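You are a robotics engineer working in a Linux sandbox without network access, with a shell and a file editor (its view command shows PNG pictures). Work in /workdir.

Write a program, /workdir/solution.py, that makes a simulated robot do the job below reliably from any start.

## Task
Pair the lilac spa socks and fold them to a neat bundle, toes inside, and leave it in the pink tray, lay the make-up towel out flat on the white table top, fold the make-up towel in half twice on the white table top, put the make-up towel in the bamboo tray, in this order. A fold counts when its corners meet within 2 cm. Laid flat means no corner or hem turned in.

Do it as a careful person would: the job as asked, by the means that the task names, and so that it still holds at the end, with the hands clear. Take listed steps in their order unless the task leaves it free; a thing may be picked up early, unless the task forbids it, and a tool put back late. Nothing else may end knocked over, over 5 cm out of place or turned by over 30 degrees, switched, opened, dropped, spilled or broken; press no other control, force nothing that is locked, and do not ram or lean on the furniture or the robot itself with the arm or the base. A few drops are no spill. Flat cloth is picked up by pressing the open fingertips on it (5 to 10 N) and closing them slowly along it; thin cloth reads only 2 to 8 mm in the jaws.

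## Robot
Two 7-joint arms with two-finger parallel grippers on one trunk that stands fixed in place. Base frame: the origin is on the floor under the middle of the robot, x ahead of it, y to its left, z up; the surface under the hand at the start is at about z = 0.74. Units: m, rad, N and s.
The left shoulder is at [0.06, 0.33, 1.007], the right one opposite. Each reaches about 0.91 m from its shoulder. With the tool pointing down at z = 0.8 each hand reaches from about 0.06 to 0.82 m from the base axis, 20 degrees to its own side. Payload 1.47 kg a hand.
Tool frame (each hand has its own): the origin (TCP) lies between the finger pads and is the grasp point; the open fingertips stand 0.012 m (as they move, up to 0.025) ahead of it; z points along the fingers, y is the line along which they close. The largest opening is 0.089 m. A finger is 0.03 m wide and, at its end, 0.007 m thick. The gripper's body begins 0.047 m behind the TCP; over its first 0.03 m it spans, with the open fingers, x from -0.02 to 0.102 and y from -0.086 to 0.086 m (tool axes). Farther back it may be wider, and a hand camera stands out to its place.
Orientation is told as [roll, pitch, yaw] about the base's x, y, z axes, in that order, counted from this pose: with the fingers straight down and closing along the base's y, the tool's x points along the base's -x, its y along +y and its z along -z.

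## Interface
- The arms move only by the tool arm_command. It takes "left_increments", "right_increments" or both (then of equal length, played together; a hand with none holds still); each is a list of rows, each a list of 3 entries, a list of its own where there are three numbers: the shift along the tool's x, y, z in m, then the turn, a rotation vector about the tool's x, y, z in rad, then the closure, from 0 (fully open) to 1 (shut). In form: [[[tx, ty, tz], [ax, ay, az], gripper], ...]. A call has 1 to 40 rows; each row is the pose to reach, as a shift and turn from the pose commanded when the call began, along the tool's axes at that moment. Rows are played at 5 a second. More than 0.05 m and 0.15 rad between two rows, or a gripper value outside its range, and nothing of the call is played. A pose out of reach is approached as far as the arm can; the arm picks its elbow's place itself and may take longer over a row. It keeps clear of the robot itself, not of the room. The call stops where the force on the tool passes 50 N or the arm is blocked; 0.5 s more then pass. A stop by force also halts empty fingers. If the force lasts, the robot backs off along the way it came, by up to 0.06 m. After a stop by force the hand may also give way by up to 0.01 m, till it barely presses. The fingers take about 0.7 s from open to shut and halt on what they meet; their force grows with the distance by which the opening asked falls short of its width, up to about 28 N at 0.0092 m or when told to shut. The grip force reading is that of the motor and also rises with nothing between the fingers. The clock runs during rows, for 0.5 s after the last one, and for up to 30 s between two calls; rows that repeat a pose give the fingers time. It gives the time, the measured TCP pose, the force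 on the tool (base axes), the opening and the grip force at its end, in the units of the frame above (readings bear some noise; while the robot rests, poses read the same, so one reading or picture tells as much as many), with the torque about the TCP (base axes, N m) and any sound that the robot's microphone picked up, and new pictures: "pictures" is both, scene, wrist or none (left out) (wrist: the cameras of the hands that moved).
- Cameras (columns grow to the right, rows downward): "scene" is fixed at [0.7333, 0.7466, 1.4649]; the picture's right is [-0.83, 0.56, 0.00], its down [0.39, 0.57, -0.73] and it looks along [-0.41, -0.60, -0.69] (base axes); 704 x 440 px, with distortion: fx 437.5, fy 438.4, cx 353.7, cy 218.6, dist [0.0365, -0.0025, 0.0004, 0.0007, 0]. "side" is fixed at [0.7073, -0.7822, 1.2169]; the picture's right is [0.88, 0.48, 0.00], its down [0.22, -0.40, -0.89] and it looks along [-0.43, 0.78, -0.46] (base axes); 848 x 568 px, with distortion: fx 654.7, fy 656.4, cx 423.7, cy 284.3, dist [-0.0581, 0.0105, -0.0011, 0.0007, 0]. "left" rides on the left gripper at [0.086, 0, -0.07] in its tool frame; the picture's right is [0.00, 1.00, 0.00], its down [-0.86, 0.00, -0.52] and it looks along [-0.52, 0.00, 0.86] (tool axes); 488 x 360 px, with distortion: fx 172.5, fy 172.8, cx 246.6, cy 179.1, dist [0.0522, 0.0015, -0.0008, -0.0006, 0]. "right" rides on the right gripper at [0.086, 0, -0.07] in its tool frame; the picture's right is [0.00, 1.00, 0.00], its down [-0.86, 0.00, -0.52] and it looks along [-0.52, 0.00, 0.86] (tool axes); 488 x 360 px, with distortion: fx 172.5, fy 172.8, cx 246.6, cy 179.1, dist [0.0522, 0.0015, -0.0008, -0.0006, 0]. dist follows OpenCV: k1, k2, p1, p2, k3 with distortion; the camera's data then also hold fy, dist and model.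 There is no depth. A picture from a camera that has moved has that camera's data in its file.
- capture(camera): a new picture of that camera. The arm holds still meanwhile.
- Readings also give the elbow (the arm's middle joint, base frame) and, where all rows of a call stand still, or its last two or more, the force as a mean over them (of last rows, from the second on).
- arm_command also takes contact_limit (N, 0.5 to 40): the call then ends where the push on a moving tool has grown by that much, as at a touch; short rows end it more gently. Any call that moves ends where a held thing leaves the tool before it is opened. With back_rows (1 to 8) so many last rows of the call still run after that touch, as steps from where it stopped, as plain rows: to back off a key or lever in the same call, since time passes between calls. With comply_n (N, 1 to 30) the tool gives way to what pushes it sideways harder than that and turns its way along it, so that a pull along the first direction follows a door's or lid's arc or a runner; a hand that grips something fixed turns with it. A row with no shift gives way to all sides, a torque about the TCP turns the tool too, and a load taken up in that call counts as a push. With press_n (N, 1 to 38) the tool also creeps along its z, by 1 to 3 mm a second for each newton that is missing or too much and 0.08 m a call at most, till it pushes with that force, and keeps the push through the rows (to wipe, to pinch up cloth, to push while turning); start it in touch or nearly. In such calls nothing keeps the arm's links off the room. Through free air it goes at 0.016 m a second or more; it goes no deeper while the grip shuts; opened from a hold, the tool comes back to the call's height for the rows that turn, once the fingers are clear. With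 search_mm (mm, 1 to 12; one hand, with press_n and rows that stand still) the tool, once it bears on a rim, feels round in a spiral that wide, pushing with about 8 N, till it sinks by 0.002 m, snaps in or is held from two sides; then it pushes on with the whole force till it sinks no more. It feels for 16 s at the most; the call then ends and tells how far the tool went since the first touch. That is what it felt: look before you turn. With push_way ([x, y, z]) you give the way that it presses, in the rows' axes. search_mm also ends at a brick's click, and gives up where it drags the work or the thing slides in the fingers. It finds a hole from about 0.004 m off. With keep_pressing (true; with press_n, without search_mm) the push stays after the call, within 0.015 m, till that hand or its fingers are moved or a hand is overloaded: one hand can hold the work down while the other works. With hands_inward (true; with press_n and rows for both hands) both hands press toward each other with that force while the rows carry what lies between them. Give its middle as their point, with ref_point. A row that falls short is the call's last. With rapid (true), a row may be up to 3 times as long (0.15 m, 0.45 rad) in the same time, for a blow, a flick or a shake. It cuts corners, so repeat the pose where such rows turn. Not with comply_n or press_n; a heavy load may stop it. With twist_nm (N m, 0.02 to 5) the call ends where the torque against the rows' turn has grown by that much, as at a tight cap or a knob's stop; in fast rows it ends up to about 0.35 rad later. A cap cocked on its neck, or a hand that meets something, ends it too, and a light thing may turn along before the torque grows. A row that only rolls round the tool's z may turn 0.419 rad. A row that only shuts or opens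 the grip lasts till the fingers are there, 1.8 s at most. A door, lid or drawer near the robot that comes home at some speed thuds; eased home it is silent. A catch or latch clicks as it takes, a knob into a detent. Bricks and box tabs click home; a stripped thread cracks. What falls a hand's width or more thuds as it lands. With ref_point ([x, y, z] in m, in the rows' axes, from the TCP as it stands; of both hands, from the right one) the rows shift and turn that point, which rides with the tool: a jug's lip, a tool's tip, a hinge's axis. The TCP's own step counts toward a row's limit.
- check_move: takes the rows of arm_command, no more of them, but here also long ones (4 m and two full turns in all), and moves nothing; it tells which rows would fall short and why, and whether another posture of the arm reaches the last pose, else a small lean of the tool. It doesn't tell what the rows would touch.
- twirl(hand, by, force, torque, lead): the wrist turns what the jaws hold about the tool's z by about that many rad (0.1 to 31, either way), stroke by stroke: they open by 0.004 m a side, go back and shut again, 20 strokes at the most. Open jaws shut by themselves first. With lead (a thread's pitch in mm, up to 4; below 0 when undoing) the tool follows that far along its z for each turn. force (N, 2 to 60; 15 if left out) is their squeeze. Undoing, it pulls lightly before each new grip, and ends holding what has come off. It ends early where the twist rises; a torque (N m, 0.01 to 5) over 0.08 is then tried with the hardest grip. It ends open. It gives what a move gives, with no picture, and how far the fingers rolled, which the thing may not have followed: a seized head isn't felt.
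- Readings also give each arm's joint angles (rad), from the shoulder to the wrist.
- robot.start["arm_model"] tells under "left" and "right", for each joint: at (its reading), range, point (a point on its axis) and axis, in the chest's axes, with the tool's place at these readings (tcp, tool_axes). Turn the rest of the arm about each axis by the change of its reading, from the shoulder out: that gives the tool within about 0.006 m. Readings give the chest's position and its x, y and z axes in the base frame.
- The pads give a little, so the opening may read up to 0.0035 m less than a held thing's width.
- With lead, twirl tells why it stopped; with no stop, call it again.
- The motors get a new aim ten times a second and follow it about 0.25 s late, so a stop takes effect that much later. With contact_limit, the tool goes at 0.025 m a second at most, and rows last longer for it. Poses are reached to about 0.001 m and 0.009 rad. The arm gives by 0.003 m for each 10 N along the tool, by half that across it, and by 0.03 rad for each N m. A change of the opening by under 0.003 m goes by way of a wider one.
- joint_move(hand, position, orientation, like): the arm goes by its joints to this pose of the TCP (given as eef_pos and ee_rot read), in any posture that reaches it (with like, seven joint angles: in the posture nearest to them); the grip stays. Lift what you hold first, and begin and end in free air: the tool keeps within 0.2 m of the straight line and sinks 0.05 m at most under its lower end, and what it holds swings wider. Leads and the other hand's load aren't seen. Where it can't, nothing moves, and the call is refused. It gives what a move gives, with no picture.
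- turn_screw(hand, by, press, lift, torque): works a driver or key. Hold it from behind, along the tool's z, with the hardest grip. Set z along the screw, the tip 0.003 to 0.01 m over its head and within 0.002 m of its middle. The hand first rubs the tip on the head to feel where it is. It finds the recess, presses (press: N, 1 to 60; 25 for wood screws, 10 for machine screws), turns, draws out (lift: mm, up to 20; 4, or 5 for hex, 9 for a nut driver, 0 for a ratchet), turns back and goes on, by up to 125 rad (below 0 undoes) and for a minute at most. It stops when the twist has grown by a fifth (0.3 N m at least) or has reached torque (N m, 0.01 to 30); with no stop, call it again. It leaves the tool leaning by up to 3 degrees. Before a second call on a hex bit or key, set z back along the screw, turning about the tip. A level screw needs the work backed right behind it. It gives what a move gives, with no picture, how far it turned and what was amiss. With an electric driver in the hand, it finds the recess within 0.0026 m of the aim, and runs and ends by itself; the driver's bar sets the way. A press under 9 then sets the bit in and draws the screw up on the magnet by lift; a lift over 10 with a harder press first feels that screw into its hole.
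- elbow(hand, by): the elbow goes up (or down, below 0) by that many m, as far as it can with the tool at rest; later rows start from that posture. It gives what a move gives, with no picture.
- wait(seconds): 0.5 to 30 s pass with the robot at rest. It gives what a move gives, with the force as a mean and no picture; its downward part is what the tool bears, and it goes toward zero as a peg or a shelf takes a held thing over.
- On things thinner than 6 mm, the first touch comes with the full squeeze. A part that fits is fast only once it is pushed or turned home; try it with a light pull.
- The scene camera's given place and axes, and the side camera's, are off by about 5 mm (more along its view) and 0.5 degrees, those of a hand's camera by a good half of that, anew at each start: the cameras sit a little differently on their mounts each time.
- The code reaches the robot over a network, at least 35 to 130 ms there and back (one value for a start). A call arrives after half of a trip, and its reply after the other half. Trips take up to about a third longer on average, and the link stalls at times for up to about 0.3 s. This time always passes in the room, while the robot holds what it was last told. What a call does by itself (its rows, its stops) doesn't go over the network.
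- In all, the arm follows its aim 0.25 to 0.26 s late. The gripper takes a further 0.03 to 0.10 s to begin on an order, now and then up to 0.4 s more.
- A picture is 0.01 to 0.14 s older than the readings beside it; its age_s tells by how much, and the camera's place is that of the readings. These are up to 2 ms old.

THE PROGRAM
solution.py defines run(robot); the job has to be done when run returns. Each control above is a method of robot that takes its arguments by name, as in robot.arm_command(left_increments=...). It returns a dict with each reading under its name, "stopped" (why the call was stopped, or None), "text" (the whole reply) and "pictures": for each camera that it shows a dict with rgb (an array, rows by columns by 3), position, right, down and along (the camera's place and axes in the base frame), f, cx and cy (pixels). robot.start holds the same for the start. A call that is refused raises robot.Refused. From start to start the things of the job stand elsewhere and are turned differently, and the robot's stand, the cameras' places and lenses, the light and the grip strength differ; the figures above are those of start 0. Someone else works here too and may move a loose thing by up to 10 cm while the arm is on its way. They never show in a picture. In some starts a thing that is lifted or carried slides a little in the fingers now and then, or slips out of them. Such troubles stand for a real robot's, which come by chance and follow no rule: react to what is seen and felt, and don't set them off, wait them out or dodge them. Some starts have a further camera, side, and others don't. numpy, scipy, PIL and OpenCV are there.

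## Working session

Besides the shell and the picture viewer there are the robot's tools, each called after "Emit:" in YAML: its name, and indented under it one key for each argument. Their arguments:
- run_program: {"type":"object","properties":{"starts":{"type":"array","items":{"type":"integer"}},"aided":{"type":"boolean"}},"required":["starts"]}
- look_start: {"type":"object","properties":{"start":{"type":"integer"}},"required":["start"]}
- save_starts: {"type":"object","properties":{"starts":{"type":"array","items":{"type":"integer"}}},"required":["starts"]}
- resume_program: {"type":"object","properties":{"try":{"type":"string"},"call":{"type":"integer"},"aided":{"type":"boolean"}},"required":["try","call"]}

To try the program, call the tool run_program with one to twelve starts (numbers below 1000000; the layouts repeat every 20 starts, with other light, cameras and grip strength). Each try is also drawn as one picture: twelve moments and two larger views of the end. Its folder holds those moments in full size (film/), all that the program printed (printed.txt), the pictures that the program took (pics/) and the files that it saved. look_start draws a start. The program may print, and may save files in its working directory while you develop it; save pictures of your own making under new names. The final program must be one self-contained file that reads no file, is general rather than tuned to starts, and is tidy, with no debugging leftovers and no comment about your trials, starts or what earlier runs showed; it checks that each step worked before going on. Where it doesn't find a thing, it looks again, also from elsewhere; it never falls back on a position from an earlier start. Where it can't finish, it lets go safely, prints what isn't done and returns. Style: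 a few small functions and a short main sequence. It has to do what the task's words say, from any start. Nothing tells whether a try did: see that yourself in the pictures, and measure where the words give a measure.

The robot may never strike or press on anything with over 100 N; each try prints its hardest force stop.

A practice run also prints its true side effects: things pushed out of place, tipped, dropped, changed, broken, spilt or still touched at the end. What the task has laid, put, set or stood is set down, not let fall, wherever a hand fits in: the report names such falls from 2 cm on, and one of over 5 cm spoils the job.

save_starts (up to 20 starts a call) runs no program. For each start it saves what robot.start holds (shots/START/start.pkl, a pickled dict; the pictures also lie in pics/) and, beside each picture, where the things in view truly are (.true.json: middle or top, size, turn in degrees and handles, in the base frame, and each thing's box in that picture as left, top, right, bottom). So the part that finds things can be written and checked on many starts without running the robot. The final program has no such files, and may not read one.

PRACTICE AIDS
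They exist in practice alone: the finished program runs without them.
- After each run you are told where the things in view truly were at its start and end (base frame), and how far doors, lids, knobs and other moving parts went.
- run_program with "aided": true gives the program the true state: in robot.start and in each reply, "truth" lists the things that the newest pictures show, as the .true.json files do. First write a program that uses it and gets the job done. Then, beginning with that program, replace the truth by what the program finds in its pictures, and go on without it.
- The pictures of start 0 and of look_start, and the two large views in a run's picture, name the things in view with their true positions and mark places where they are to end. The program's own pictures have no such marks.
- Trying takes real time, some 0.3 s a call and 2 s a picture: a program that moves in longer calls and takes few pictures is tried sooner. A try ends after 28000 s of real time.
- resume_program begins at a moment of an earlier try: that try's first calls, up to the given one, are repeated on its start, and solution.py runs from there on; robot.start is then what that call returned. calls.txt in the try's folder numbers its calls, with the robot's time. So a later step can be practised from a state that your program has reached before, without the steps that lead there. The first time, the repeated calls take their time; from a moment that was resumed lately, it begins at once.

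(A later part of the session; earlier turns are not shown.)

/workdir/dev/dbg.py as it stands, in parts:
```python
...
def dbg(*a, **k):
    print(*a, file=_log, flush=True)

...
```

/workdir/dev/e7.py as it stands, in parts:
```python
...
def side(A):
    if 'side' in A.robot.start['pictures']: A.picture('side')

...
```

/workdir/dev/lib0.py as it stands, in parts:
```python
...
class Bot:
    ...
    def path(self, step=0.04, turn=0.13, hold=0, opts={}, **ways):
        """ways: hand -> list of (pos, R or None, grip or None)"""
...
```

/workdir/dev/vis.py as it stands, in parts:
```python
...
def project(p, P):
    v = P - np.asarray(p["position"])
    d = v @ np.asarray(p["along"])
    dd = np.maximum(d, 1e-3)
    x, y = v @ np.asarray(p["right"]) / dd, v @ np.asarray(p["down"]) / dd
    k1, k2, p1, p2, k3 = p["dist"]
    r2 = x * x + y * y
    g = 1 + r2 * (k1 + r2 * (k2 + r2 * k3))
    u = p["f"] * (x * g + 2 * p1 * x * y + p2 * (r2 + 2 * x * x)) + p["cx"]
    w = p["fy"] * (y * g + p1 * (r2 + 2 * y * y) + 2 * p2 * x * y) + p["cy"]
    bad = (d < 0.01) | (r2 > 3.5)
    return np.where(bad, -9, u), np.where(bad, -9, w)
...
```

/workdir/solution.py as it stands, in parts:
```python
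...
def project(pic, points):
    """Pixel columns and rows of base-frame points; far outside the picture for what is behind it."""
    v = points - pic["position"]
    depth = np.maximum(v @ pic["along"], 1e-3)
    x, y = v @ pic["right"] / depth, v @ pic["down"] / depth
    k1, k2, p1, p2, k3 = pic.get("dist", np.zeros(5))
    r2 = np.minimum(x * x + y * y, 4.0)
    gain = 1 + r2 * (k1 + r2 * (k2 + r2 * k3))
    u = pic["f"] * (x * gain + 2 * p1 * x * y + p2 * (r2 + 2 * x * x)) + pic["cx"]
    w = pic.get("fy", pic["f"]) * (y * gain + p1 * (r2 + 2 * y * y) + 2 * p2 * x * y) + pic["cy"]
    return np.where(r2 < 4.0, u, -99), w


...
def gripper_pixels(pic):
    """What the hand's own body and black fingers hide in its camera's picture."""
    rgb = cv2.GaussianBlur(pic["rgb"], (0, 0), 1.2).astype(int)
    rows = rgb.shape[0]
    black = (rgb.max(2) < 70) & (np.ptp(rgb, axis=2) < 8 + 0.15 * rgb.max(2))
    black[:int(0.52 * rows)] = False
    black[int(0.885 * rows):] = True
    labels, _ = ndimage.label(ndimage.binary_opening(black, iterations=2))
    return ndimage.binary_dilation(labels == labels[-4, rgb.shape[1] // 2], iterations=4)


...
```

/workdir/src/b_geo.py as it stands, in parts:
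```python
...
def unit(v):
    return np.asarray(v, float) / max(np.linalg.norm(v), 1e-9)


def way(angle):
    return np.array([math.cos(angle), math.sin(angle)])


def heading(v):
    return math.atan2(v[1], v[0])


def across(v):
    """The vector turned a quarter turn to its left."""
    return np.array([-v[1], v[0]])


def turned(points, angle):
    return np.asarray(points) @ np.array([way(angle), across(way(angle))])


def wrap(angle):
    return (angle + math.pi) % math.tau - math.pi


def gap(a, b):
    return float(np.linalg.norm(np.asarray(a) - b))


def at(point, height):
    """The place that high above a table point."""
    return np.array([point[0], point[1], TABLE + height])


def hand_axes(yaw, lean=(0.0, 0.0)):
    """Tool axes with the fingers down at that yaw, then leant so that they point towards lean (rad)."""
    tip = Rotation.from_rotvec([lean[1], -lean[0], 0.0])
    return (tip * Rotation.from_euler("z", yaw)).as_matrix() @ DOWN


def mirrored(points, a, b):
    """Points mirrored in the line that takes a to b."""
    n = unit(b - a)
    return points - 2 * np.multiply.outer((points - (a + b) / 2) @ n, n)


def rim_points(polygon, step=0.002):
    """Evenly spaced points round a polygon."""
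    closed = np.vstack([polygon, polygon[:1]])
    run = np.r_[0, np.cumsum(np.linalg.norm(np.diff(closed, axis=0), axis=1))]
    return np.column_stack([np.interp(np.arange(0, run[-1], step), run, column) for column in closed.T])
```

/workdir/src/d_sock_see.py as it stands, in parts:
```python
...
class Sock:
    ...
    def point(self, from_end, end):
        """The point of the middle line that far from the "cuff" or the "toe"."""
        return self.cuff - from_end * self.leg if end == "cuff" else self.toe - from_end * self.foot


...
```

View /workdir/dev/a.png

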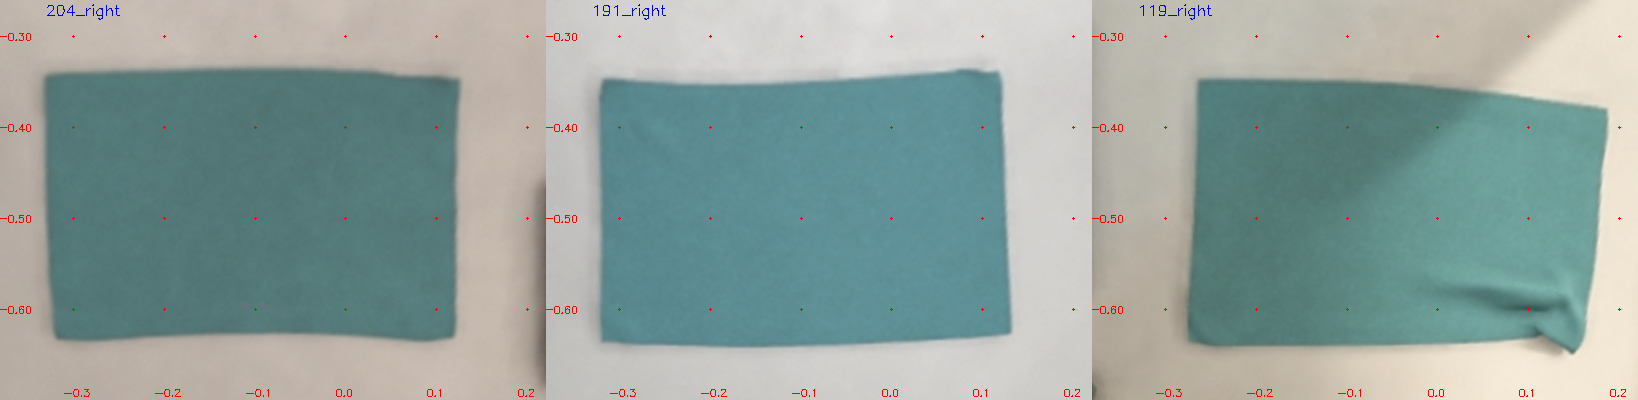

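```bash
cd /workdir; mkdir -p old; cp -r src old/src1; cat > src/a_head.py <<'E'
"""Pairs, folds and stows the spa socks, then spreads, folds and stows the make-up towel."""
import itertools
import math

import cv2
import numpy as np
from scipy import ndimage, optimize, spatial
from scipy.spatial.transform import Rotation

HANDS = ("left", "right")
OTHER = {"left": "right", "right": "left"}
SIGN = {"left": 1, "right": -1}
SHOULDER = {"left": np.array([0.06, 0.33]), "right": np.array([0.06, -0.33])}
SHOULDER_Z = 1.007
DOWN = np.diag([-1.0, 1.0, -1.0])
X, Y = np.eye(2)
TABLE = 0.74
OPEN = 0.089
FINGERTIP = 0.025

TOWEL = np.array([0.45, 0.29])
TRAYS = {"pink": (0.215, 0.195), "wood": (0.305, 0.225)}
TRAY_RIM, TRAY_FLOOR = 0.035, 0.006


class Mishap(Exception):
    """A step didn't go as planned, so the cloth has to be let go of and looked at afresh."""


E
python3 - <<'E'
s=open('/workdir/src/b_geo.py').read()
a=s.index('def mirrored'); b=s.index('def rim_points')
s=s[:a]+'''def box(length, width):
    """Corners of a rectangle round the origin, with its length along x."""
    return np.array([(1, 1), (-1, 1), (-1, -1), (1, -1)]) * (length / 2, width / 2)


'''+s[b:]
open('/workdir/src/b_geo.py','w').write(s.lstrip('\n')+'\n\n')
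E
cat > src/c_see.py <<'E'
# ---------------------------------------------------------------- seeing

CELL = 0.002
ORIGIN = np.array([0.10, -0.80])
GRID = ORIGIN + CELL * np.dstack(np.mgrid[:470, :850])
# Hue (degrees), its tolerance and the least strength, in log(R/G) and log(B/G) against the white table.
COLOURS = {"sock": (66, 24, 0.14), "towel": (173, 15, 0.2), "pink": (6, 22, 0.12), "wood": (-62, 25, 0.18),
           "any": (0, 181, 0.16)}


def project(pic, points):
    """Pixel columns and rows of base-frame points; far outside the picture for what is behind it."""
    v = points - pic["position"]
    depth = np.maximum(v @ pic["along"], 1e-3)
    x, y = v @ pic["right"] / depth, v @ pic["down"] / depth
    k1, k2, p1, p2, k3 = pic.get("dist", np.zeros(5))
    r2 = np.minimum(x * x + y * y, 4.0)
    gain = 1 + r2 * (k1 + r2 * (k2 + r2 * k3))
    u = pic["f"] * (x * gain + 2 * p1 * x * y + p2 * (r2 + 2 * x * x)) + pic["cx"]
    w = pic.get("fy", pic["f"]) * (y * gain + p1 * (r2 + 2 * y * y) + 2 * p2 * x * y) + pic["cy"]
    return np.float32(np.where(r2 < 4.0, u, -99)), np.float32(w)


def gripper_pixels(rgb):
    """What the hand's own body and black fingers hide in its camera's picture."""
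    rgb = cv2.GaussianBlur(rgb, (0, 0), 1.2).astype(int)
    rows = rgb.shape[0]
    black = (rgb.max(2) < 70) & (np.ptp(rgb, axis=2) < 8 + 0.15 * rgb.max(2))
    black[:int(0.52 * rows)] = False
    black[int(0.885 * rows):] = True
    labels, _ = ndimage.label(ndimage.binary_opening(black, iterations=2))
    return ndimage.binary_dilation(labels == labels[-4, rgb.shape[1] // 2], iterations=4)


class View:
    """A hand camera's picture, read off at a two-dimensional array of places."""

    def __init__(self, pic, places):
        rgb = cv2.GaussianBlur(pic["rgb"].astype("f4"), (0, 0), 0.6)
        clear = ~gripper_pixels(pic["rgb"])
        chroma = np.log((rgb[..., [0, 2]] + 4) / (rgb[..., [1]] + 4))
        white = clear & (rgb.min(2) > 60) & (rgb.max(2) < 250) & (np.abs(chroma - [0.06, -0.06]).max(2) < 0.14)
        chroma -= np.median(chroma[white], 0) if white.sum() > 200 else [0.06, -0.06]
        layers = np.dstack([chroma, rgb.mean(2), clear]).astype("f4")
        red, blue, self.light, clear = cv2.split(cv2.remap(layers, *project(pic, places), cv2.INTER_LINEAR))
        self.seen = clear > 0.99
        self.hue, self.strength = np.degrees(np.arctan2(blue, red)), np.hypot(red, blue)

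    def shows(self, colour):
        hue, tolerance, strength = COLOURS[colour]
        return self.seen & (np.abs((self.hue - hue + 180) % 360 - 180) < tolerance) & (self.strength > strength)


class Table:
    """Pictures laid onto level planes over the table, as maps of square cells."""

    def __init__(self, pics, heights=(0.004,)):
        self.views = [View(pic, np.dstack([GRID, np.full(GRID.shape[:2], TABLE + height)]))
                      for pic in pics for height in heights]
        self.seen = np.any([view.seen for view in self.views], 0)

    def mask(self, colour):
        """Where all views that show the place agree on that colour."""
        agreed = np.all([view.shows(colour) | ~view.seen for view in self.views], 0)
        return ndimage.binary_opening(agreed & self.seen, np.ones((2, 2)))

    def cloth(self, colour):
        """The parts of the table that cloth of this colour covers."""
        parts = blobs(self.mask(colour) & (GRID[..., 0] < 0.9), 0.002)
        return ndimage.binary_fill_holes(np.any(parts, 0)) if parts else np.zeros_like(self.seen)

    def taken(self, but):
        """Where the table isn't bare, apart from the cloth that is about to be moved."""
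        dark = np.any([view.seen & (view.light < 0.45 * np.median(view.light[view.seen])) for view in self.views], 0)
        things = ndimage.binary_opening(self.mask("any") | dark, iterations=3)
        return things & ~ndimage.binary_dilation(but, iterations=12) | ~self.seen


def cells(points):
    """Map rows and columns of table points."""
    return (np.asarray(points)[..., :2] - ORIGIN) / CELL


def sample(image, points):
    """Values of a map at table points."""
    return ndimage.map_coordinates(image.astype("f4"), cells(np.atleast_2d(points)).T, order=1, mode="nearest")


def paint(*polygons):
    """A map that is true inside the polygons."""
    image = np.zeros(GRID.shape[:2], np.uint8)
    for polygon in polygons:
        cv2.fillPoly(image, [np.round(cells(polygon)[:, ::-1] * 16).astype(np.int32)], 1, shift=4)
    return image > 0


def area(mask):
    return mask.sum() * CELL ** 2


def blobs(mask, least):
    """Connected parts of a map with at least that area, the largest first."""
    count, labels, stats, _ = cv2.connectedComponentsWithStats(mask.astype(np.uint8))
    order = 1 + np.argsort(-stats[1:count, cv2.CC_STAT_AREA])
    return [labels == i for i in order if stats[i, cv2.CC_STAT_AREA] * CELL ** 2 >= least]


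def outline(mask):
    """Evenly spaced table points round the largest part of a map."""
    contours, _ = cv2.findContours(mask.astype(np.uint8), cv2.RETR_EXTERNAL, cv2.CHAIN_APPROX_NONE)
    points = ORIGIN + CELL * max(contours, key=cv2.contourArea)[:, 0, ::-1]
    return rim_points(ndimage.gaussian_filter1d(points, 1.0, axis=0, mode="wrap"), CELL)


def covering(values, polygon, coarse):
    """For every coarse-th cell, the mean of a map under the polygon when its origin is laid there."""
    small = cv2.blur(values.astype("f4"), (coarse, coarse))[::coarse, ::coarse]
    corners = polygon[:, ::-1] / (coarse * CELL)
    half = int(np.abs(corners).max()) + 2
    stamp = np.zeros((2 * half + 1, 2 * half + 1), "f4")
    cv2.fillPoly(stamp, [np.round((corners + half) * 16).astype(np.int32)], 1, shift=4)
    return cv2.filter2D(small, -1, stamp / stamp.sum(), borderType=cv2.BORDER_REPLICATE)


def free_spot(taken, polygon, wanted):
    """The table point near the wanted one at which the polygon keeps best clear of things."""
    points = GRID[::3, ::3]
    cost = covering(cv2.GaussianBlur(taken.astype("f4"), (0, 0), 8), polygon, 3)
    cost += (((points - wanted) * [1.5, 0.5]) ** 2).sum(2)
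    return points[np.unravel_index(cost.argmin(), cost.shape)]


class Corner:
    """A corner of an outline: its point, the way into the cloth, its angle and how much of its point is missing."""

    def __init__(self, rim, index):
        sides = [rim.take(index + way_round * np.arange(6, 22), 0, mode="wrap") for way_round in (1, -1)]
        starts = [side.mean(0) for side in sides]
        ways = [unit(side[8:].mean(0) - side[:8].mean(0)) for side in sides]
        steps = np.linalg.lstsq(np.column_stack([ways[0], -ways[1]]), starts[1] - starts[0], rcond=None)[0]
        self.point, self.inward = rim[index], unit(ways[0] + ways[1])
        self.angle = math.degrees(math.acos(np.clip(ways[0] @ ways[1], -1, 1)))
        self.missing = np.linalg.norm(rim - starts[0] - steps[0] * ways[0], axis=1).min()
        self.flaw = abs(self.angle - 90) / 15 + self.missing / 0.008


def corners(mask):
    """The corners that stand out of the largest part of a map."""
    rim = outline(mask)
    before, after = np.roll(rim, 15, 0) - rim, np.roll(rim, -15, 0) - rim
    cosine = (before * after).sum(1) / np.linalg.norm(before, axis=1) / np.linalg.norm(after, axis=1)
    peaks = np.nonzero((cosine == ndimage.maximum_filter1d(cosine, 25, mode="wrap")) & (cosine > -0.7))[0]
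    found = [Corner(rim, index) for index in peaks]
    return [corner for corner in found if sample(mask, corner.point + 0.012 * corner.inward)[0] > 0.5]


class Patch:
    """The smallest rectangle round the largest part of a map; its long axis points to the given side."""

    def __init__(self, mask, side=Y):
        centre, size, degrees = cv2.minAreaRect(outline(mask).astype("f4"))
        self.centre, self.length, self.width = np.array(centre), max(size), min(size)
        self.axis = way(math.radians(degrees + 90 * (size[1] > size[0])))
        self.axis *= 1 if self.axis @ side >= 0 else -1
        self.filled = area(mask) / (self.length * self.width)


def edge_of(mask, middle, outward, width=0.03):
    """Where the cloth ends on a strip that runs outward from a point within it."""
    offsets = GRID[mask] - middle
    along = (offsets @ outward)[np.abs(offsets @ across(outward)) < width / 2]
    if not len(along):
        raise Mishap("the cloth isn't where it was expected")
    return middle + (along.max() + CELL / 2) * outward


def find_tray(pic, colour):
    """Middle and long axis of the tray of that colour in a picture, or None."""
    table = Table([pic], (TRAY_RIM - 0.003, 0.012))
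    mask = table.mask(colour)
    hidden = np.any([view.shows("sock") | view.shows("towel") | ~view.seen for view in table.views], 0)
    hidden = ndimage.binary_dilation(hidden, iterations=3)
    in_line = (mask & ~hidden).sum(0) * CELL > 0.42
    if in_line.any():
        hidden[:, max(in_line.argmax() - 8, 0):] = True     # the wooden table next door
    evidence = np.where(hidden, 0.0, 2.0 * mask - 1)
    length, width = TRAYS[colour]

    def best_at(angle, coarse):
        inside, around = (covering(evidence, turned(box(length + rim, width + rim), angle), coarse)
                          * (length + rim) * (width + rim) for rim in (0, 0.04))
        score = (2 * inside - around) / (length * width)
        index = np.unravel_index(score.argmax(), score.shape)
        return score[index], angle, GRID[::coarse, ::coarse][index]

    def best_of(angles, coarse):
        return max((best_at(angle, coarse) for angle in angles), key=lambda fit: fit[0])

    rough = best_of(np.radians(np.arange(0, 180, 6)), 4)[1]
    score, angle, centre = best_of(rough + np.radians(np.arange(-4.5, 5, 1.5)), 2)
    dbg("TRAY", colour, round(float(score), 2), centre.round(3), round(math.degrees(angle)))
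    return (centre, way(angle)) if score > 0.5 else None


E
cat > src/e_arms.py <<'E'
# ---------------------------------------------------------------- moving

class Pose:
    """Where a hand is to be: the place of its shut fingertips, its yaw (counted on without wrapping), its lean and
    its opening. None keeps what it has."""

    def __init__(self, place=None, yaw=None, lean=None, opening=None):
        self.parts = place, yaw, lean, opening

    def after(self, before):
        """This pose as one vector, filled in from the one before."""
        kept = before[:3], before[3], before[4:6], before[6]
        return np.hstack([old if new is None else new for old, new in zip(kept, self.parts)])


def in_reach(hand, state):
    """The state with a lean that keeps the wrist bent near the shoulder and the arm long enough far from it."""
    state = state.copy()
    out, lean = unit(state[:2] - SHOULDER[hand]), state[4:6]
    most = (0.1 + 2.5 * (state[2] - TABLE) + 1.5 * max(gap(state[:2], SHOULDER[hand]) - 0.45, 0)
            + 0.6 * abs(lean @ across(out)))
    lean -= max(lean @ out - most, 0) * out
    while lean @ out < 1.1:
        along = hand_axes(0.0, lean)[:, 2]
        wrist = state[:3] - 0.275 * along - 0.076 * unit([*out, 0] - (out @ along[:2]) * along)
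        if gap(wrist, [*SHOULDER[hand], SHOULDER_Z]) < 0.637:
            break
        lean += 0.02 * out
    return state


def middle_yaw(hand, point):
    """The yaw at which the wrist is in the middle of its range over a point."""
    return heading(point[:2] - SHOULDER[hand]) + SIGN[hand] * math.pi


class Arms:
    """The robot's controls in base-frame terms."""

    def __init__(self, robot):
        self.robot, self.reply = robot, robot.start
        self.opening = {hand: self.width(hand) * (self.width(hand) > 0.02) for hand in HANDS}
        self.yaw = {hand: middle_yaw(hand, self.place(hand)) + SIGN[hand] * self.joints(hand)[6] for hand in HANDS}

    def axes(self, hand):
        return Rotation.from_euler("xyz", self.reply[hand + "_ee_rot"]).as_matrix() @ DOWN

    def place(self, hand):
        return self.reply[hand + "_eef_pos"] + FINGERTIP * self.axes(hand)[:, 2]

    def joints(self, hand):
        return self.reply[hand + "_joint angles"]

    def width(self, hand):
        return self.reply[hand + "_width"]

    def holds(self, hand):
        return self.opening[hand] < 0.002 and self.width(hand) > 0.001

    def state(self, hand):
        axes = self.axes(hand)
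        lean = unit(axes[:2, 2]) * math.acos(np.clip(-axes[2, 2], -1, 1))
        level = hand_axes(0.0, -lean) @ DOWN @ axes
        self.yaw[hand] += wrap(heading(-level[:2, 0]) - self.yaw[hand])
        return np.hstack([self.place(hand), self.yaw[hand], lean, self.opening[hand]])

    def row(self, hand, state):
        now, then = self.axes(hand), hand_axes(state[3], state[4:6])
        shift = state[:3] - FINGERTIP * then[:, 2] - self.reply[hand + "_eef_pos"]
        return [(now.T @ shift).tolist(), Rotation.from_matrix(now.T @ then).as_rotvec().tolist(),
                float(np.clip(1 - state[6] / OPEN, 0, 1))]

    def tracks(self, paths, speed):
        """Row by row states along the hands' paths, which are passed in step."""
        tracks = {hand: [self.state(hand)] for hand in paths}
        for poses in zip(*paths.values()):
            ends = {hand: (tracks[hand][-1], in_reach(hand, pose.after(tracks[hand][-1])))
                    for hand, pose in zip(paths, poses)}
            count = max(max(gap(a[:3], b[:3]) / (speed / 5), (abs(b[3] - a[3]) + gap(a[4:6], b[4:6])) / 0.135, 1)
                        for a, b in ends.values())
            for hand, (a, b) in ends.items():
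                tracks[hand] += list(np.linspace(a, b, math.ceil(count) + 1)[1:])
        return {hand: np.array(track[1:]) for hand, track in tracks.items()}

    def move(self, paths, speed=0.21, **options):
        """Follows a list of poses for each hand named, to their end or to the touch that was asked for."""
        tracks = self.tracks(paths, speed)
        while len(next(iter(tracks.values()))):
            count = min(40, *(1 + np.sum(np.cumsum(np.abs(np.diff(track[:, 3:6], axis=0)).sum(1)) < 2.7)
                              for track in tracks.values()))
            self.reply = self.robot.arm_command(**options, **{
                hand + "_increments": [self.row(hand, state) for state in track[:count]]
                for hand, track in tracks.items()})
            stop = self.reply["stopped"] or ("out of reach" if "out of reach" in self.reply["text"] else "")
            if "as was asked" in stop:
                return
            if stop:
                self.opening = {hand: self.width(hand) * (self.width(hand) > 0.02) for hand in HANDS}
                raise Mishap(stop)
            for hand, track in tracks.items():
                self.yaw[hand], self.opening[hand] = track[count - 1, [3, 6]]
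            tracks = {hand: track[count:] for hand, track in tracks.items()}

    def unwind(self, hand):
        """Brings an arm whose wrist has flipped over back to its usual posture."""
        if self.joints(hand)[5] < 0 or abs(self.joints(hand)[4]) > 2.4:
            self.reply = self.robot.joint_move(hand=hand, position=at((0.4, 0.3 * SIGN[hand]), 0.36).tolist(),
                                               orientation=[0, 0, math.pi], like=[0, -0.2, 0, 2, 0, 1.4, 0])
            self.yaw[hand] = SIGN[hand] * math.pi

    def picture(self, camera):
        return self.robot.capture(camera=camera)["pictures"][camera]


E
cat > src/f_cloth.py <<'E'
# ---------------------------------------------------------------- handling cloth

def survey(arms, y=-0.03):
    """Looks at the table from above with both hands."""
    for hand in HANDS:
        arms.unwind(hand)
    arms.move({hand: [Pose(at((0.43, y + 0.17 * SIGN[hand]), 0.415), SIGN[hand] * math.pi, 0.3 * X, OPEN)]
               for hand in HANDS})
    return Table([arms.picture(hand) for hand in HANDS])


def find_cloth(arms, colour):
    """The table and the cloth of that colour on it, looked for from up to three places."""
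    for y in (-0.03, 0.22, -0.28):
        table = survey(arms, y)
        mask = table.cloth(colour)
        if mask.any():
            return table, mask
    raise Mishap(f"no {colour} is to be seen")


def parked(hand):
    return Pose(at((0.36, 0.46 * SIGN[hand]), 0.32), SIGN[hand] * math.pi, (0, 0), OPEN)


class Nip:
    """A pinch at the edge of cloth: one fingertip holds it down at some depth, the other sweeps the edge up to it."""

    def __init__(self, hand, edge, inward, depth=0.034, thick=0.002, turn=0.0, goal=None):
        self.hand, self.inward, self.depth, self.thick = hand, inward, depth, thick
        self.point, self.opening = edge + depth * inward, depth + 0.012
        middles = middle_yaw(hand, edge), middle_yaw(hand, edge if goal is None else goal) - turn
        yaws = heading(inward) + math.pi * np.arange(-3.5, 4)
        self.yaw = min(yaws, key=lambda yaw: max(abs(yaw - middle) for middle in middles))

    def pose(self, inner, opening):
        """The pose with the inner fingertip at that place and the outer one lower by the cloth's thickness."""
        lean = min(self.thick / (opening + 0.007), 1.8 * self.thick / self.opening, 0.6)
        along = hand_axes(0.0, lean * self.inward)[:, 2]
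        closing = np.r_[math.cos(lean) * self.inward, math.sin(lean)]
        place = inner - opening / 2 * closing + 0.013 * (opening / OPEN) ** 2.5 * along
        return Pose(place, self.yaw, lean * self.inward, opening)

    def above(self, height):
        return self.pose(at(self.point, self.thick + height), self.opening)

    def closing(self, pressed):
        """The poses that shut the fingers, from the place at which they press on the cloth."""
        inner = at(self.point, 0) + pressed - self.pose(at(self.point, 0), self.opening).parts[0]
        return [self.pose(inner, opening) for opening in [*np.linspace(self.opening, 0, 8)[1:], 0]]


def press(arms, hands, force=6):
    """Sinks the open fingertips until they bear on what lies under them."""
    for _ in range(6):
        arms.move({hand: [Pose()] * 4 for hand in hands}, press_n=force)
        if all(arms.reply[hand + "_force"][2] > 0.6 * force for hand in hands):
            return
    raise Mishap("the fingers found nothing to press on")


def lift_check(arms, hands):
    arms.move({hand: [Pose(arms.place(hand) + [0, 0, 0.012]), Pose()] for hand in hands})
    if not all(arms.holds(hand) for hand in hands):
        raise Mishap("the fingers caught no cloth")


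def check_unmoved(arms, nips, colour, mask):
    """Compares what the hovering hands see with the map that the pinches were planned on."""
    for nip in nips:
        close = Table([arms.picture(nip.hand)], (0.003 + nip.thick / 2,))
        near = close.seen & (np.linalg.norm(GRID - nip.point, axis=2) < 0.1)
        differs = ndimage.binary_erosion((close.cloth(colour) ^ mask) & near, iterations=3 + int(nip.thick / 0.005))
        dbg("UNMOVED", nip.hand, differs.sum())
        if differs.sum() > 25:
            raise Mishap(f"the {colour} has been moved")


def take(arms, nips, colour, mask):
    """Pinches up the cloth with one hand or both; a hand that is idle gets out of the way."""
    hands = [nip.hand for nip in nips]
    arms.move({**{hand: [parked(hand)] for hand in HANDS if not arms.holds(hand)},
               **{nip.hand: [nip.above(0.11)] for nip in nips}})
    check_unmoved(arms, nips, colour, mask)
    arms.move({nip.hand: [nip.above(0.008 + 0.6 * nip.thick), Pose()] for nip in nips}, 0.15)
    press(arms, hands)
    arms.move({nip.hand: nip.closing(arms.place(nip.hand)) for nip in nips}, press_n=6)
    lift_check(arms, hands)
    shots(arms, hands)


def let_go(arms, away):
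    """Opens the hands named and draws each off along its vector and upward."""
    arms.move({hand: [Pose(opening=max(arms.opening[hand], arms.width(hand) + 0.026)), Pose(),
                      Pose(arms.place(hand) + [*shift, 0.03]), Pose(arms.place(hand) + [*shift, 0.12])]
               for hand, shift in away.items()}, 0.13)


def put_down(arms):
    """After a mishap: draws the empty hands back, then sets down on the table whatever is still held."""
    for hand in sorted(HANDS, key=arms.holds):
        place = arms.place(hand)
        try:
            if arms.holds(hand) and place[2] > TABLE + 0.05:
                spot = np.clip(place[:2], (0.42, -0.15), (0.6, 0.08))
                arms.move({hand: [Pose([*spot, place[2]])]})
                arms.move({hand: [Pose(at(spot, 0.07), middle_yaw(hand, spot), (0, 0))]})
                arms.move({hand: [Pose(at(spot, 0.015))]}, contact_limit=3)
            let_go(arms, {hand: 0.02 * SIGN[hand] * Y})
            arms.unwind(hand)
            arms.move({hand: [Pose(arms.place(hand) + [0, 0, 0.06]), parked(hand)]})
        except (Mishap, arms.robot.Refused):
            continue


def fold(arms, nips, creases, goals, colour, mask, under):
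    """Turns pinched edges over their crease points and lays them at their goals, on cloth that thick."""
    take(arms, nips, colour, mask)
    paths, ways = {}, {}
    for nip, crease, goal in zip(nips, creases, goals):
        reach, onward = gap(nip.point, crease), unit(goal - crease)
        end, yaw = goal - nip.depth * onward, nip.yaw + wrap(heading(onward) - heading(nip.inward))
        ways[nip.hand] = 0.03 * onward
        paths[nip.hand] = [Pose(at(nip.point + 0.24 * reach * nip.inward, 0.54 * reach)),
                           Pose(at(crease, 0.95 * reach + under / 2), (nip.yaw + yaw) / 2, (0, 0)),
                           Pose(at(end - 0.4 * reach * onward, under + 0.6 * reach), yaw, -0.3 * onward),
                           Pose(at(end - 0.06 * reach * onward, under + 0.2 * reach), yaw, -0.45 * onward),
                           Pose(at(end, under + nip.thick + 0.004))]
    arms.move({hand: path[:3] for hand, path in paths.items()}, 0.12)
    shots(arms, paths)
    arms.move({hand: path[3:] for hand, path in paths.items()}, 0.1)
    shots(arms, paths)
    let_go(arms, ways)


def drape(arms, ends, trailing, hang, under=0.0):
    """Lays cloth that hangs so far from the hands, by drawing it to their end points while it trails behind."""
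    arms.move({hand: [Pose(at(end + (hang + 0.08) * trailing, hang + 0.06), None, 0.3 * trailing), Pose(), Pose()]
               for hand, end in ends.items()}, 0.17)
    arms.move({hand: [Pose(at(end + (hang - 0.03) * trailing, hang - 0.03)),
                      Pose(at(end + 0.03 * trailing, under + 0.025), None, 0.2 * trailing),
                      Pose(at(end, under + 0.01))] for hand, end in ends.items()}, 0.14)
    shots(arms, [])


def stretch(arms, y, most):
    """Draws the hands apart until the cloth between them is taut; gives their places for a little slack."""
    arms.move({hand: [Pose([*arms.place(hand)[:1], y + SIGN[hand] * most / 2, arms.place(hand)[2]])]
               for hand in HANDS}, 0.03, contact_limit=1.8)
    half = gap(arms.place("left"), arms.place("right")) / 2 - 0.006
    dbg("SPAN", 2 * half + 0.012)
    return {hand: SIGN[hand] * half * Y for hand in HANDS}


# ---------------------------------------------------------------- finding the ends of crumpled cloth in the air

HANG = np.array([0.46, -0.03])
HANG_HEIGHT = 0.71


def hanging(hand):
    return Pose(at(HANG, HANG_HEIGHT), middle_yaw(hand, HANG), 1.3 * unit(HANG - SHOULDER[hand]))


def passing(hand, length):
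    """A pose halfway up, near enough to the other hand's for cloth of that length."""
    return Pose(at(HANG + min(0.13, 0.4 * length) * SIGN[hand] * Y, 0.41), SIGN[hand] * 3.2,
                0.9 * unit(HANG - SHOULDER[hand]))


def watching(hand, x=0.0, height=0.41):
    """A pose beside the hanging cloth, with the camera below the fingers and looking level."""
    return Pose(at(HANG + (x, 0.2 * SIGN[hand]), height), SIGN[hand] * 1.5 * math.pi, -1.1 * SIGN[hand] * Y, OPEN)


def lowest_tip(pics, colour, depth):
    """The lowest place of the hanging cloth: the bottom of the space that has its colour in all pictures."""
    space = at(HANG, 0) + np.moveaxis(np.mgrid[-0.17:0.15:0.004, -depth:depth:0.004, 0.06:0.68:0.004], 0, -1)
    hull = np.all([View(pic, space.reshape(-1, *space.shape[2:])).shows(colour) for pic in pics], 0)
    labels, count = ndimage.label(hull.reshape(space.shape[:3]))
    points = space[labels == 1 + np.bincount(labels.ravel())[1:].argmax()] if count else space[:0, 0, 0]
    if len(points) < 60:
        raise Mishap(f"no {colour} hangs from the hand")
    bottom = points[:, 2].min()
    return np.r_[points[points[:, 2] < bottom + 0.02, :2].mean(0), bottom]


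def catch_tip(arms, hand, colour):
    """Grips the lowest tip of what hangs from the other hand; gives the length that hangs."""
    forward = np.array([0, -SIGN[hand], 0])
    for _ in range(3):
        arms.move({hand: [watching(hand)]})
        height = lowest_tip([arms.picture(hand)], colour, 0.004)[2] - TABLE
        pics = []
        for x in (-0.13, 0.09):
            arms.move({hand: [watching(hand, x, height + 0.05), Pose(), Pose()]})
            pics.append(arms.picture(hand))
        tip = lowest_tip(pics, colour, 0.15)
        dbg("TIP", tip.round(3), round(TABLE + HANG_HEIGHT - tip[2], 3))
        aim = tip + [0, 0, 0.009] + 0.028 * forward
        arms.move({hand: [Pose(aim - 0.1 * forward, None, 1.25 * forward[:2])]})
        arms.move({hand: [Pose(aim), Pose(), Pose(opening=0)]}, 0.12)
        if arms.holds(hand):
            return TABLE + HANG_HEIGHT - tip[2]
        arms.move({hand: [Pose(opening=OPEN), Pose(aim - 0.12 * forward)]})
    raise Mishap(f"the hanging {colour} wasn't caught")


def pick_up_heap(arms, mask, taken, in_middle):
    """Hangs crumpled cloth from one hand, gripped near its rim or in its middle; gives that hand."""
    clear = ndimage.distance_transform_edt(~taken) * CELL
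    tips = [tip for tip in corners(mask) if sample(clear, tip.point)[0] > 0.05 and tip.point[0] > 0.29]
    if in_middle or not tips:
        depth = ndimage.distance_transform_edt(mask) * (GRID[..., 0] > 0.27)
        spot, inward = GRID[np.unravel_index(depth.argmax(), depth.shape)], across(Patch(mask).axis)
    else:
        tip = min(tips, key=lambda tip: tip.angle)
        spot, inward = tip.point + 0.03 * tip.inward, tip.inward
    hand = "left" if spot[1] > 0 else "right"
    yaw = Nip(hand, spot, inward).yaw
    arms.move({hand: [Pose(at(spot, 0.2), yaw, (0, 0), 0.06), Pose(at(spot, 0.06))],
               OTHER[hand]: [parked(OTHER[hand]), Pose()]})
    arms.move({hand: [Pose(at(spot, 0.008))]}, contact_limit=5)
    press(arms, [hand])
    arms.move({hand: [Pose(opening=opening) for opening in (0.045, 0.03, 0.015, 0)]}, press_n=6)
    lift_check(arms, [hand])
    arms.move({hand: [Pose(at(spot + 0.2 * (HANG - spot), 0.3)), hanging(hand)],
               OTHER[hand]: [Pose(), watching(OTHER[hand])]})
    return hand


def hold_by_ends(arms, upper, colour, full_length, y):
    """Passes hanging cloth from hand to hand by its lowest tip until the hands hold its two farthest ends."""
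    length = catch_tip(arms, OTHER[upper], colour)
    for _ in range(3):
        arms.move({hand: [passing(hand, length)] for hand in HANDS})
        arms.move({upper: [Pose(opening=OPEN), Pose(at(HANG + 0.23 * SIGN[upper] * Y, 0.41))]})
        arms.move({OTHER[upper]: [hanging(OTHER[upper])], upper: [watching(upper)]})
        length, upper = catch_tip(arms, upper, colour), OTHER[upper]
        if length > full_length - 0.035:
            break
    lower = OTHER[upper]
    arms.move({upper: [passing(upper, length)], lower: [Pose(at(HANG + 0.14 * SIGN[lower] * Y, 0.33))]})
    arms.move({hand: [Pose(at((0.5, y + SIGN[hand] * (length / 2 - 0.035)), 0.38), SIGN[hand] * 1.5 * math.pi,
                           -0.3 * SIGN[hand] * Y)] for hand in HANDS})
    return stretch(arms, y, length + 0.06)


def locate_tray(arms, colour):
    """Middle and long axis of a tray, looked for with the left hand from up to three places."""
    for spot in ((0.48, 0.36), (0.52, 0.5), (0.45, 0.2)):
        arms.move({"left": [Pose(at(spot, 0.4), math.pi / 2, (0.15, 0), OPEN)], "right": [parked("right")]})
        tray = find_tray(arms.picture("left"), colour)
        if tray:
            return tray
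    raise Mishap(f"the {colour} tray isn't to be seen")


def follow_tray(arms, colour, tray):
    """The tray as the left hand sees it on arriving, in case that it has been moved meanwhile."""
    seen = find_tray(arms.picture("left"), colour)
    if seen is None or gap(seen[0], tray[0]) < 0.015:
        return tray
    return seen[0], turned(seen[1], math.pi * (seen[1] @ tray[1] < 0))


E
cat > src/h_towel.py <<'E'
# ---------------------------------------------------------------- the towel

def flat_corners(mask):
    """The towel's four corners in turn if it lies flat with nothing turned in, else None."""
    found = corners(mask)
    if len(found) != 4 or area(mask) < 0.955 * TOWEL.prod():
        return None
    sides = np.sort([gap(a.point, b.point) for a, b in zip(found, found[1:] + found[:1])])
    dbg("FLAT?", sides.round(3))
    whole = np.all(sides > TOWEL[[1, 1, 0, 0]] - 0.02)
    return found if whole and all(abs(c.angle - 90) < 14 and c.missing < 0.008 for c in found) else None


def spread(arms, room, points, yaws):
    """Lifts the towel by the two corners that the hands hold, draws it taut and lays it down."""
    turn = wrap(math.pi / 2 - heading(points["left"] - points["right"]))
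    half = gap(*points.values()) / 2 - 0.015
    arms.move({hand: [Pose(at(points[hand] + 0.012 * unit(points[OTHER[hand]] - points[hand]), 0.12)),
                      Pose(at((0.5, room[1] + SIGN[hand] * half), 0.38), yaws[hand] + turn, (0, 0))]
               for hand in HANDS}, 0.18)
    return stretch(arms, room[1], 2 * half + 0.12)


def lay_flat(arms, room, offsets, trailing):
    hang = TOWEL[1] - 0.025
    drape(arms, {hand: room + offset - (hang - TOWEL[1] / 2) * trailing for hand, offset in offsets.items()},
          trailing, hang)
    let_go(arms, {hand: 0.018 * (SIGN[hand] * Y - trailing) for hand in HANDS})


def spread_by(arms, mask, room, pair):
    """Spreads the towel by two corners of a long hem that lie on the table."""
    left, right = sorted(pair, key=lambda corner: -corner.point[1])
    turn = wrap(math.pi / 2 - heading(left.point - right.point))
    nips = [Nip(hand, corner.point, corner.inward, turn=turn) for hand, corner in zip(HANDS, (left, right))]
    take(arms, nips, "towel", mask)
    offsets = spread(arms, room, {nip.hand: nip.point for nip in nips}, {nip.hand: nip.yaw for nip in nips})
    lay_flat(arms, room, offsets, X * np.sign(turned(left.inward + right.inward, turn)[0]))


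def open_out(arms, mask, taken, room, in_middle):
    """Finds a diagonal of the crumpled towel in the air, lays it down and spreads it by the corner that then shows."""
    offsets = hold_by_ends(arms, pick_up_heap(arms, mask, taken, in_middle), "towel", math.hypot(*TOWEL), room[1])
    drape(arms, {hand: room + offset - 0.1 * X for hand, offset in offsets.items()}, X, 0.25)
    let_go(arms, {"right": -0.018 * (X + Y)})
    arms.move({"right": [Pose(at(room - (0.03, 0.15), 0.33), -math.pi, 0.3 * X, OPEN)]})
    mask, held = Table([arms.picture("right")]).cloth("towel"), arms.place("left")[:2]
    found = [corner for corner in corners(mask) if corner.point[0] > held[0] + 0.1 and corner.angle < 125
             and abs(gap(corner.point, held) - TOWEL[0] + 0.015) < 0.055] if mask.any() else []
    dbg("HUMPS", [(c.point.round(3).tolist(), round(gap(c.point, held), 3), round(c.angle), round(c.missing, 3)) for c in corners(mask)])
    if not found:
        raise Mishap("no further corner of the towel shows")
    corner = min(found, key=lambda corner: corner.flaw)
    nip = Nip("right", corner.point, corner.inward, turn=wrap(math.pi / 2 - heading(held - corner.point)))
    take(arms, [nip], "towel", mask)
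    yaws = {"left": arms.state("left")[3] - wrap(math.pi / 2 - heading(held - nip.point)), "right": nip.yaw}
    lay_flat(arms, room, spread(arms, room, {"left": held, "right": nip.point}, yaws), -X)


def flatten(arms, table, mask, tries):
    """One step towards a towel that lies flat."""
    taken = table.taken(but=mask)
    room = free_spot(taken, box(0.33, 0.58), (0.5, -0.05))
    dbg("ROOM", room)
    pairs = [(a.flaw + b.flaw + abs(gap(a.point, b.point) - TOWEL[0] + 0.006) / 0.01, (a, b))
             for a, b in itertools.combinations(corners(mask), 2) if abs(unit(a.point - b.point)[1]) > 0.3]
    flaw, pair = min(pairs, key=lambda entry: entry[0], default=(99, None))
    dbg("PAIR", flaw)
    if flaw < 7 and area(mask) > 0.65 * TOWEL.prod():
        spread_by(arms, mask, room, pair)
    else:
        open_out(arms, mask, taken, room, in_middle=tries % 3 == 2)


def fold_lengthwise(arms, mask, found):
    """The first fold: the near long hem goes onto the far one."""
    axis = Patch(mask).axis
    by_side = sorted(found, key=lambda corner: -corner.point @ axis)
    ends = [sorted((c.point - 0.002 * c.inward for c in side), key=lambda p: p[0]) for side in (by_side[:2], by_side[2:])]
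    nips, goals = [], []
    for hand, (near, far) in zip(HANDS, ends):
        inset = -0.02 * SIGN[hand] * axis
        nips.append(Nip(hand, near + inset, unit(far - near)))
        goals.append(far + inset)
    creases = [(nip.point - nip.depth * nip.inward + goal) / 2 for nip, goal in zip(nips, goals)]
    fold(arms, nips, creases, goals, "towel", mask, under=0.003)


def fold_across(arms, mask, strip):
    """The second fold: the right end of the strip goes onto its left end."""
    start, goal = (edge_of(mask, strip.centre, sign * strip.axis, 0.1) for sign in (-1, 1))
    nip = Nip("right", start, strip.axis, 0.04, 0.0045, goal=goal)
    fold(arms, [nip], [(start + goal) / 2], [goal], "towel", mask, under=0.006)


def stow_towel(arms, mask, pack):
    """Lifts the folded towel by the end with its corners and lays it along the bamboo tray."""
    centre, axis = locate_tray(arms, "wood")
    out = unit(centre - SHOULDER["left"])
    trailing = axis * np.sign(axis @ (out if abs(axis @ out) > 0.3 else -pack.axis))
    turn = wrap(heading(trailing) - heading(-pack.axis))
    nip = Nip("left", edge_of(mask, pack.centre, pack.axis, 0.1), -pack.axis, 0.045, 0.009, turn, centre)
    take(arms, [nip], "towel", mask)
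    hang = pack.length - nip.depth
    arms.move({"left": [Pose(at(nip.point + 0.04 * nip.inward, 0.1)), Pose(at(pack.centre, hang + 0.07)),
                        Pose(at(centre, hang + 0.07), nip.yaw + turn, (0, 0))]}, 0.15)
    centre, trailing = follow_tray(arms, "wood", (centre, trailing))
    shots(arms, [])
    end = centre - (pack.length / 2 - nip.depth) * trailing
    yaw = nip.yaw + turn + wrap(heading(trailing) - heading(nip.inward) - turn)
    arms.move({"left": [Pose(at(end + (hang - 0.03) * trailing, hang + 0.06), yaw, 0.5 * trailing), Pose(), Pose(),
                        Pose(at(end + (hang - 0.04) * trailing, hang - 0.01))]}, 0.12)
    shots(arms, ["left"])
    arms.move({"left": [Pose(at(end + 0.03 * trailing, 0.05)), Pose(at(end, TRAY_FLOOR + 0.016), None, 0.3 * trailing)]},
              0.1)
    shots(arms, ["left"])
    let_go(arms, {"left": -0.012 * trailing})


def towel_job(arms):
    """Spreads, folds and stows the towel; each round does the step that its present shape calls for."""
    folds = 0
    for tries in range(ROUNDS):
        try:
            table, mask = find_cloth(arms, "towel")
            patch, found = Patch(mask), flat_corners(mask)
            dbg("LOOK", arms.robot.n, folds, round(area(mask), 4), round(patch.length, 3), round(patch.width, 3), round(patch.filled, 2), [(round(c.angle), round(1000 * c.missing)) for c in corners(mask)])
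            if found:
                folds = 1
                fold_lengthwise(arms, mask, found)
            elif folds >= 1 and abs(patch.length - TOWEL[0]) < 0.03 and patch.width < 0.18:
                folds = 2
                fold_across(arms, mask, patch)
            elif folds == 2 and patch.length < 0.27 and patch.width < 0.19:
                stow_towel(arms, mask, patch)
                locate_tray(arms, "wood")
                return True
            else:
                folds = 0
                flatten(arms, table, mask, tries)
        except Mishap as mishap:
            dbg("MISHAP", mishap)
            put_down(arms)
    return False


E
```

```text
(no output)
```

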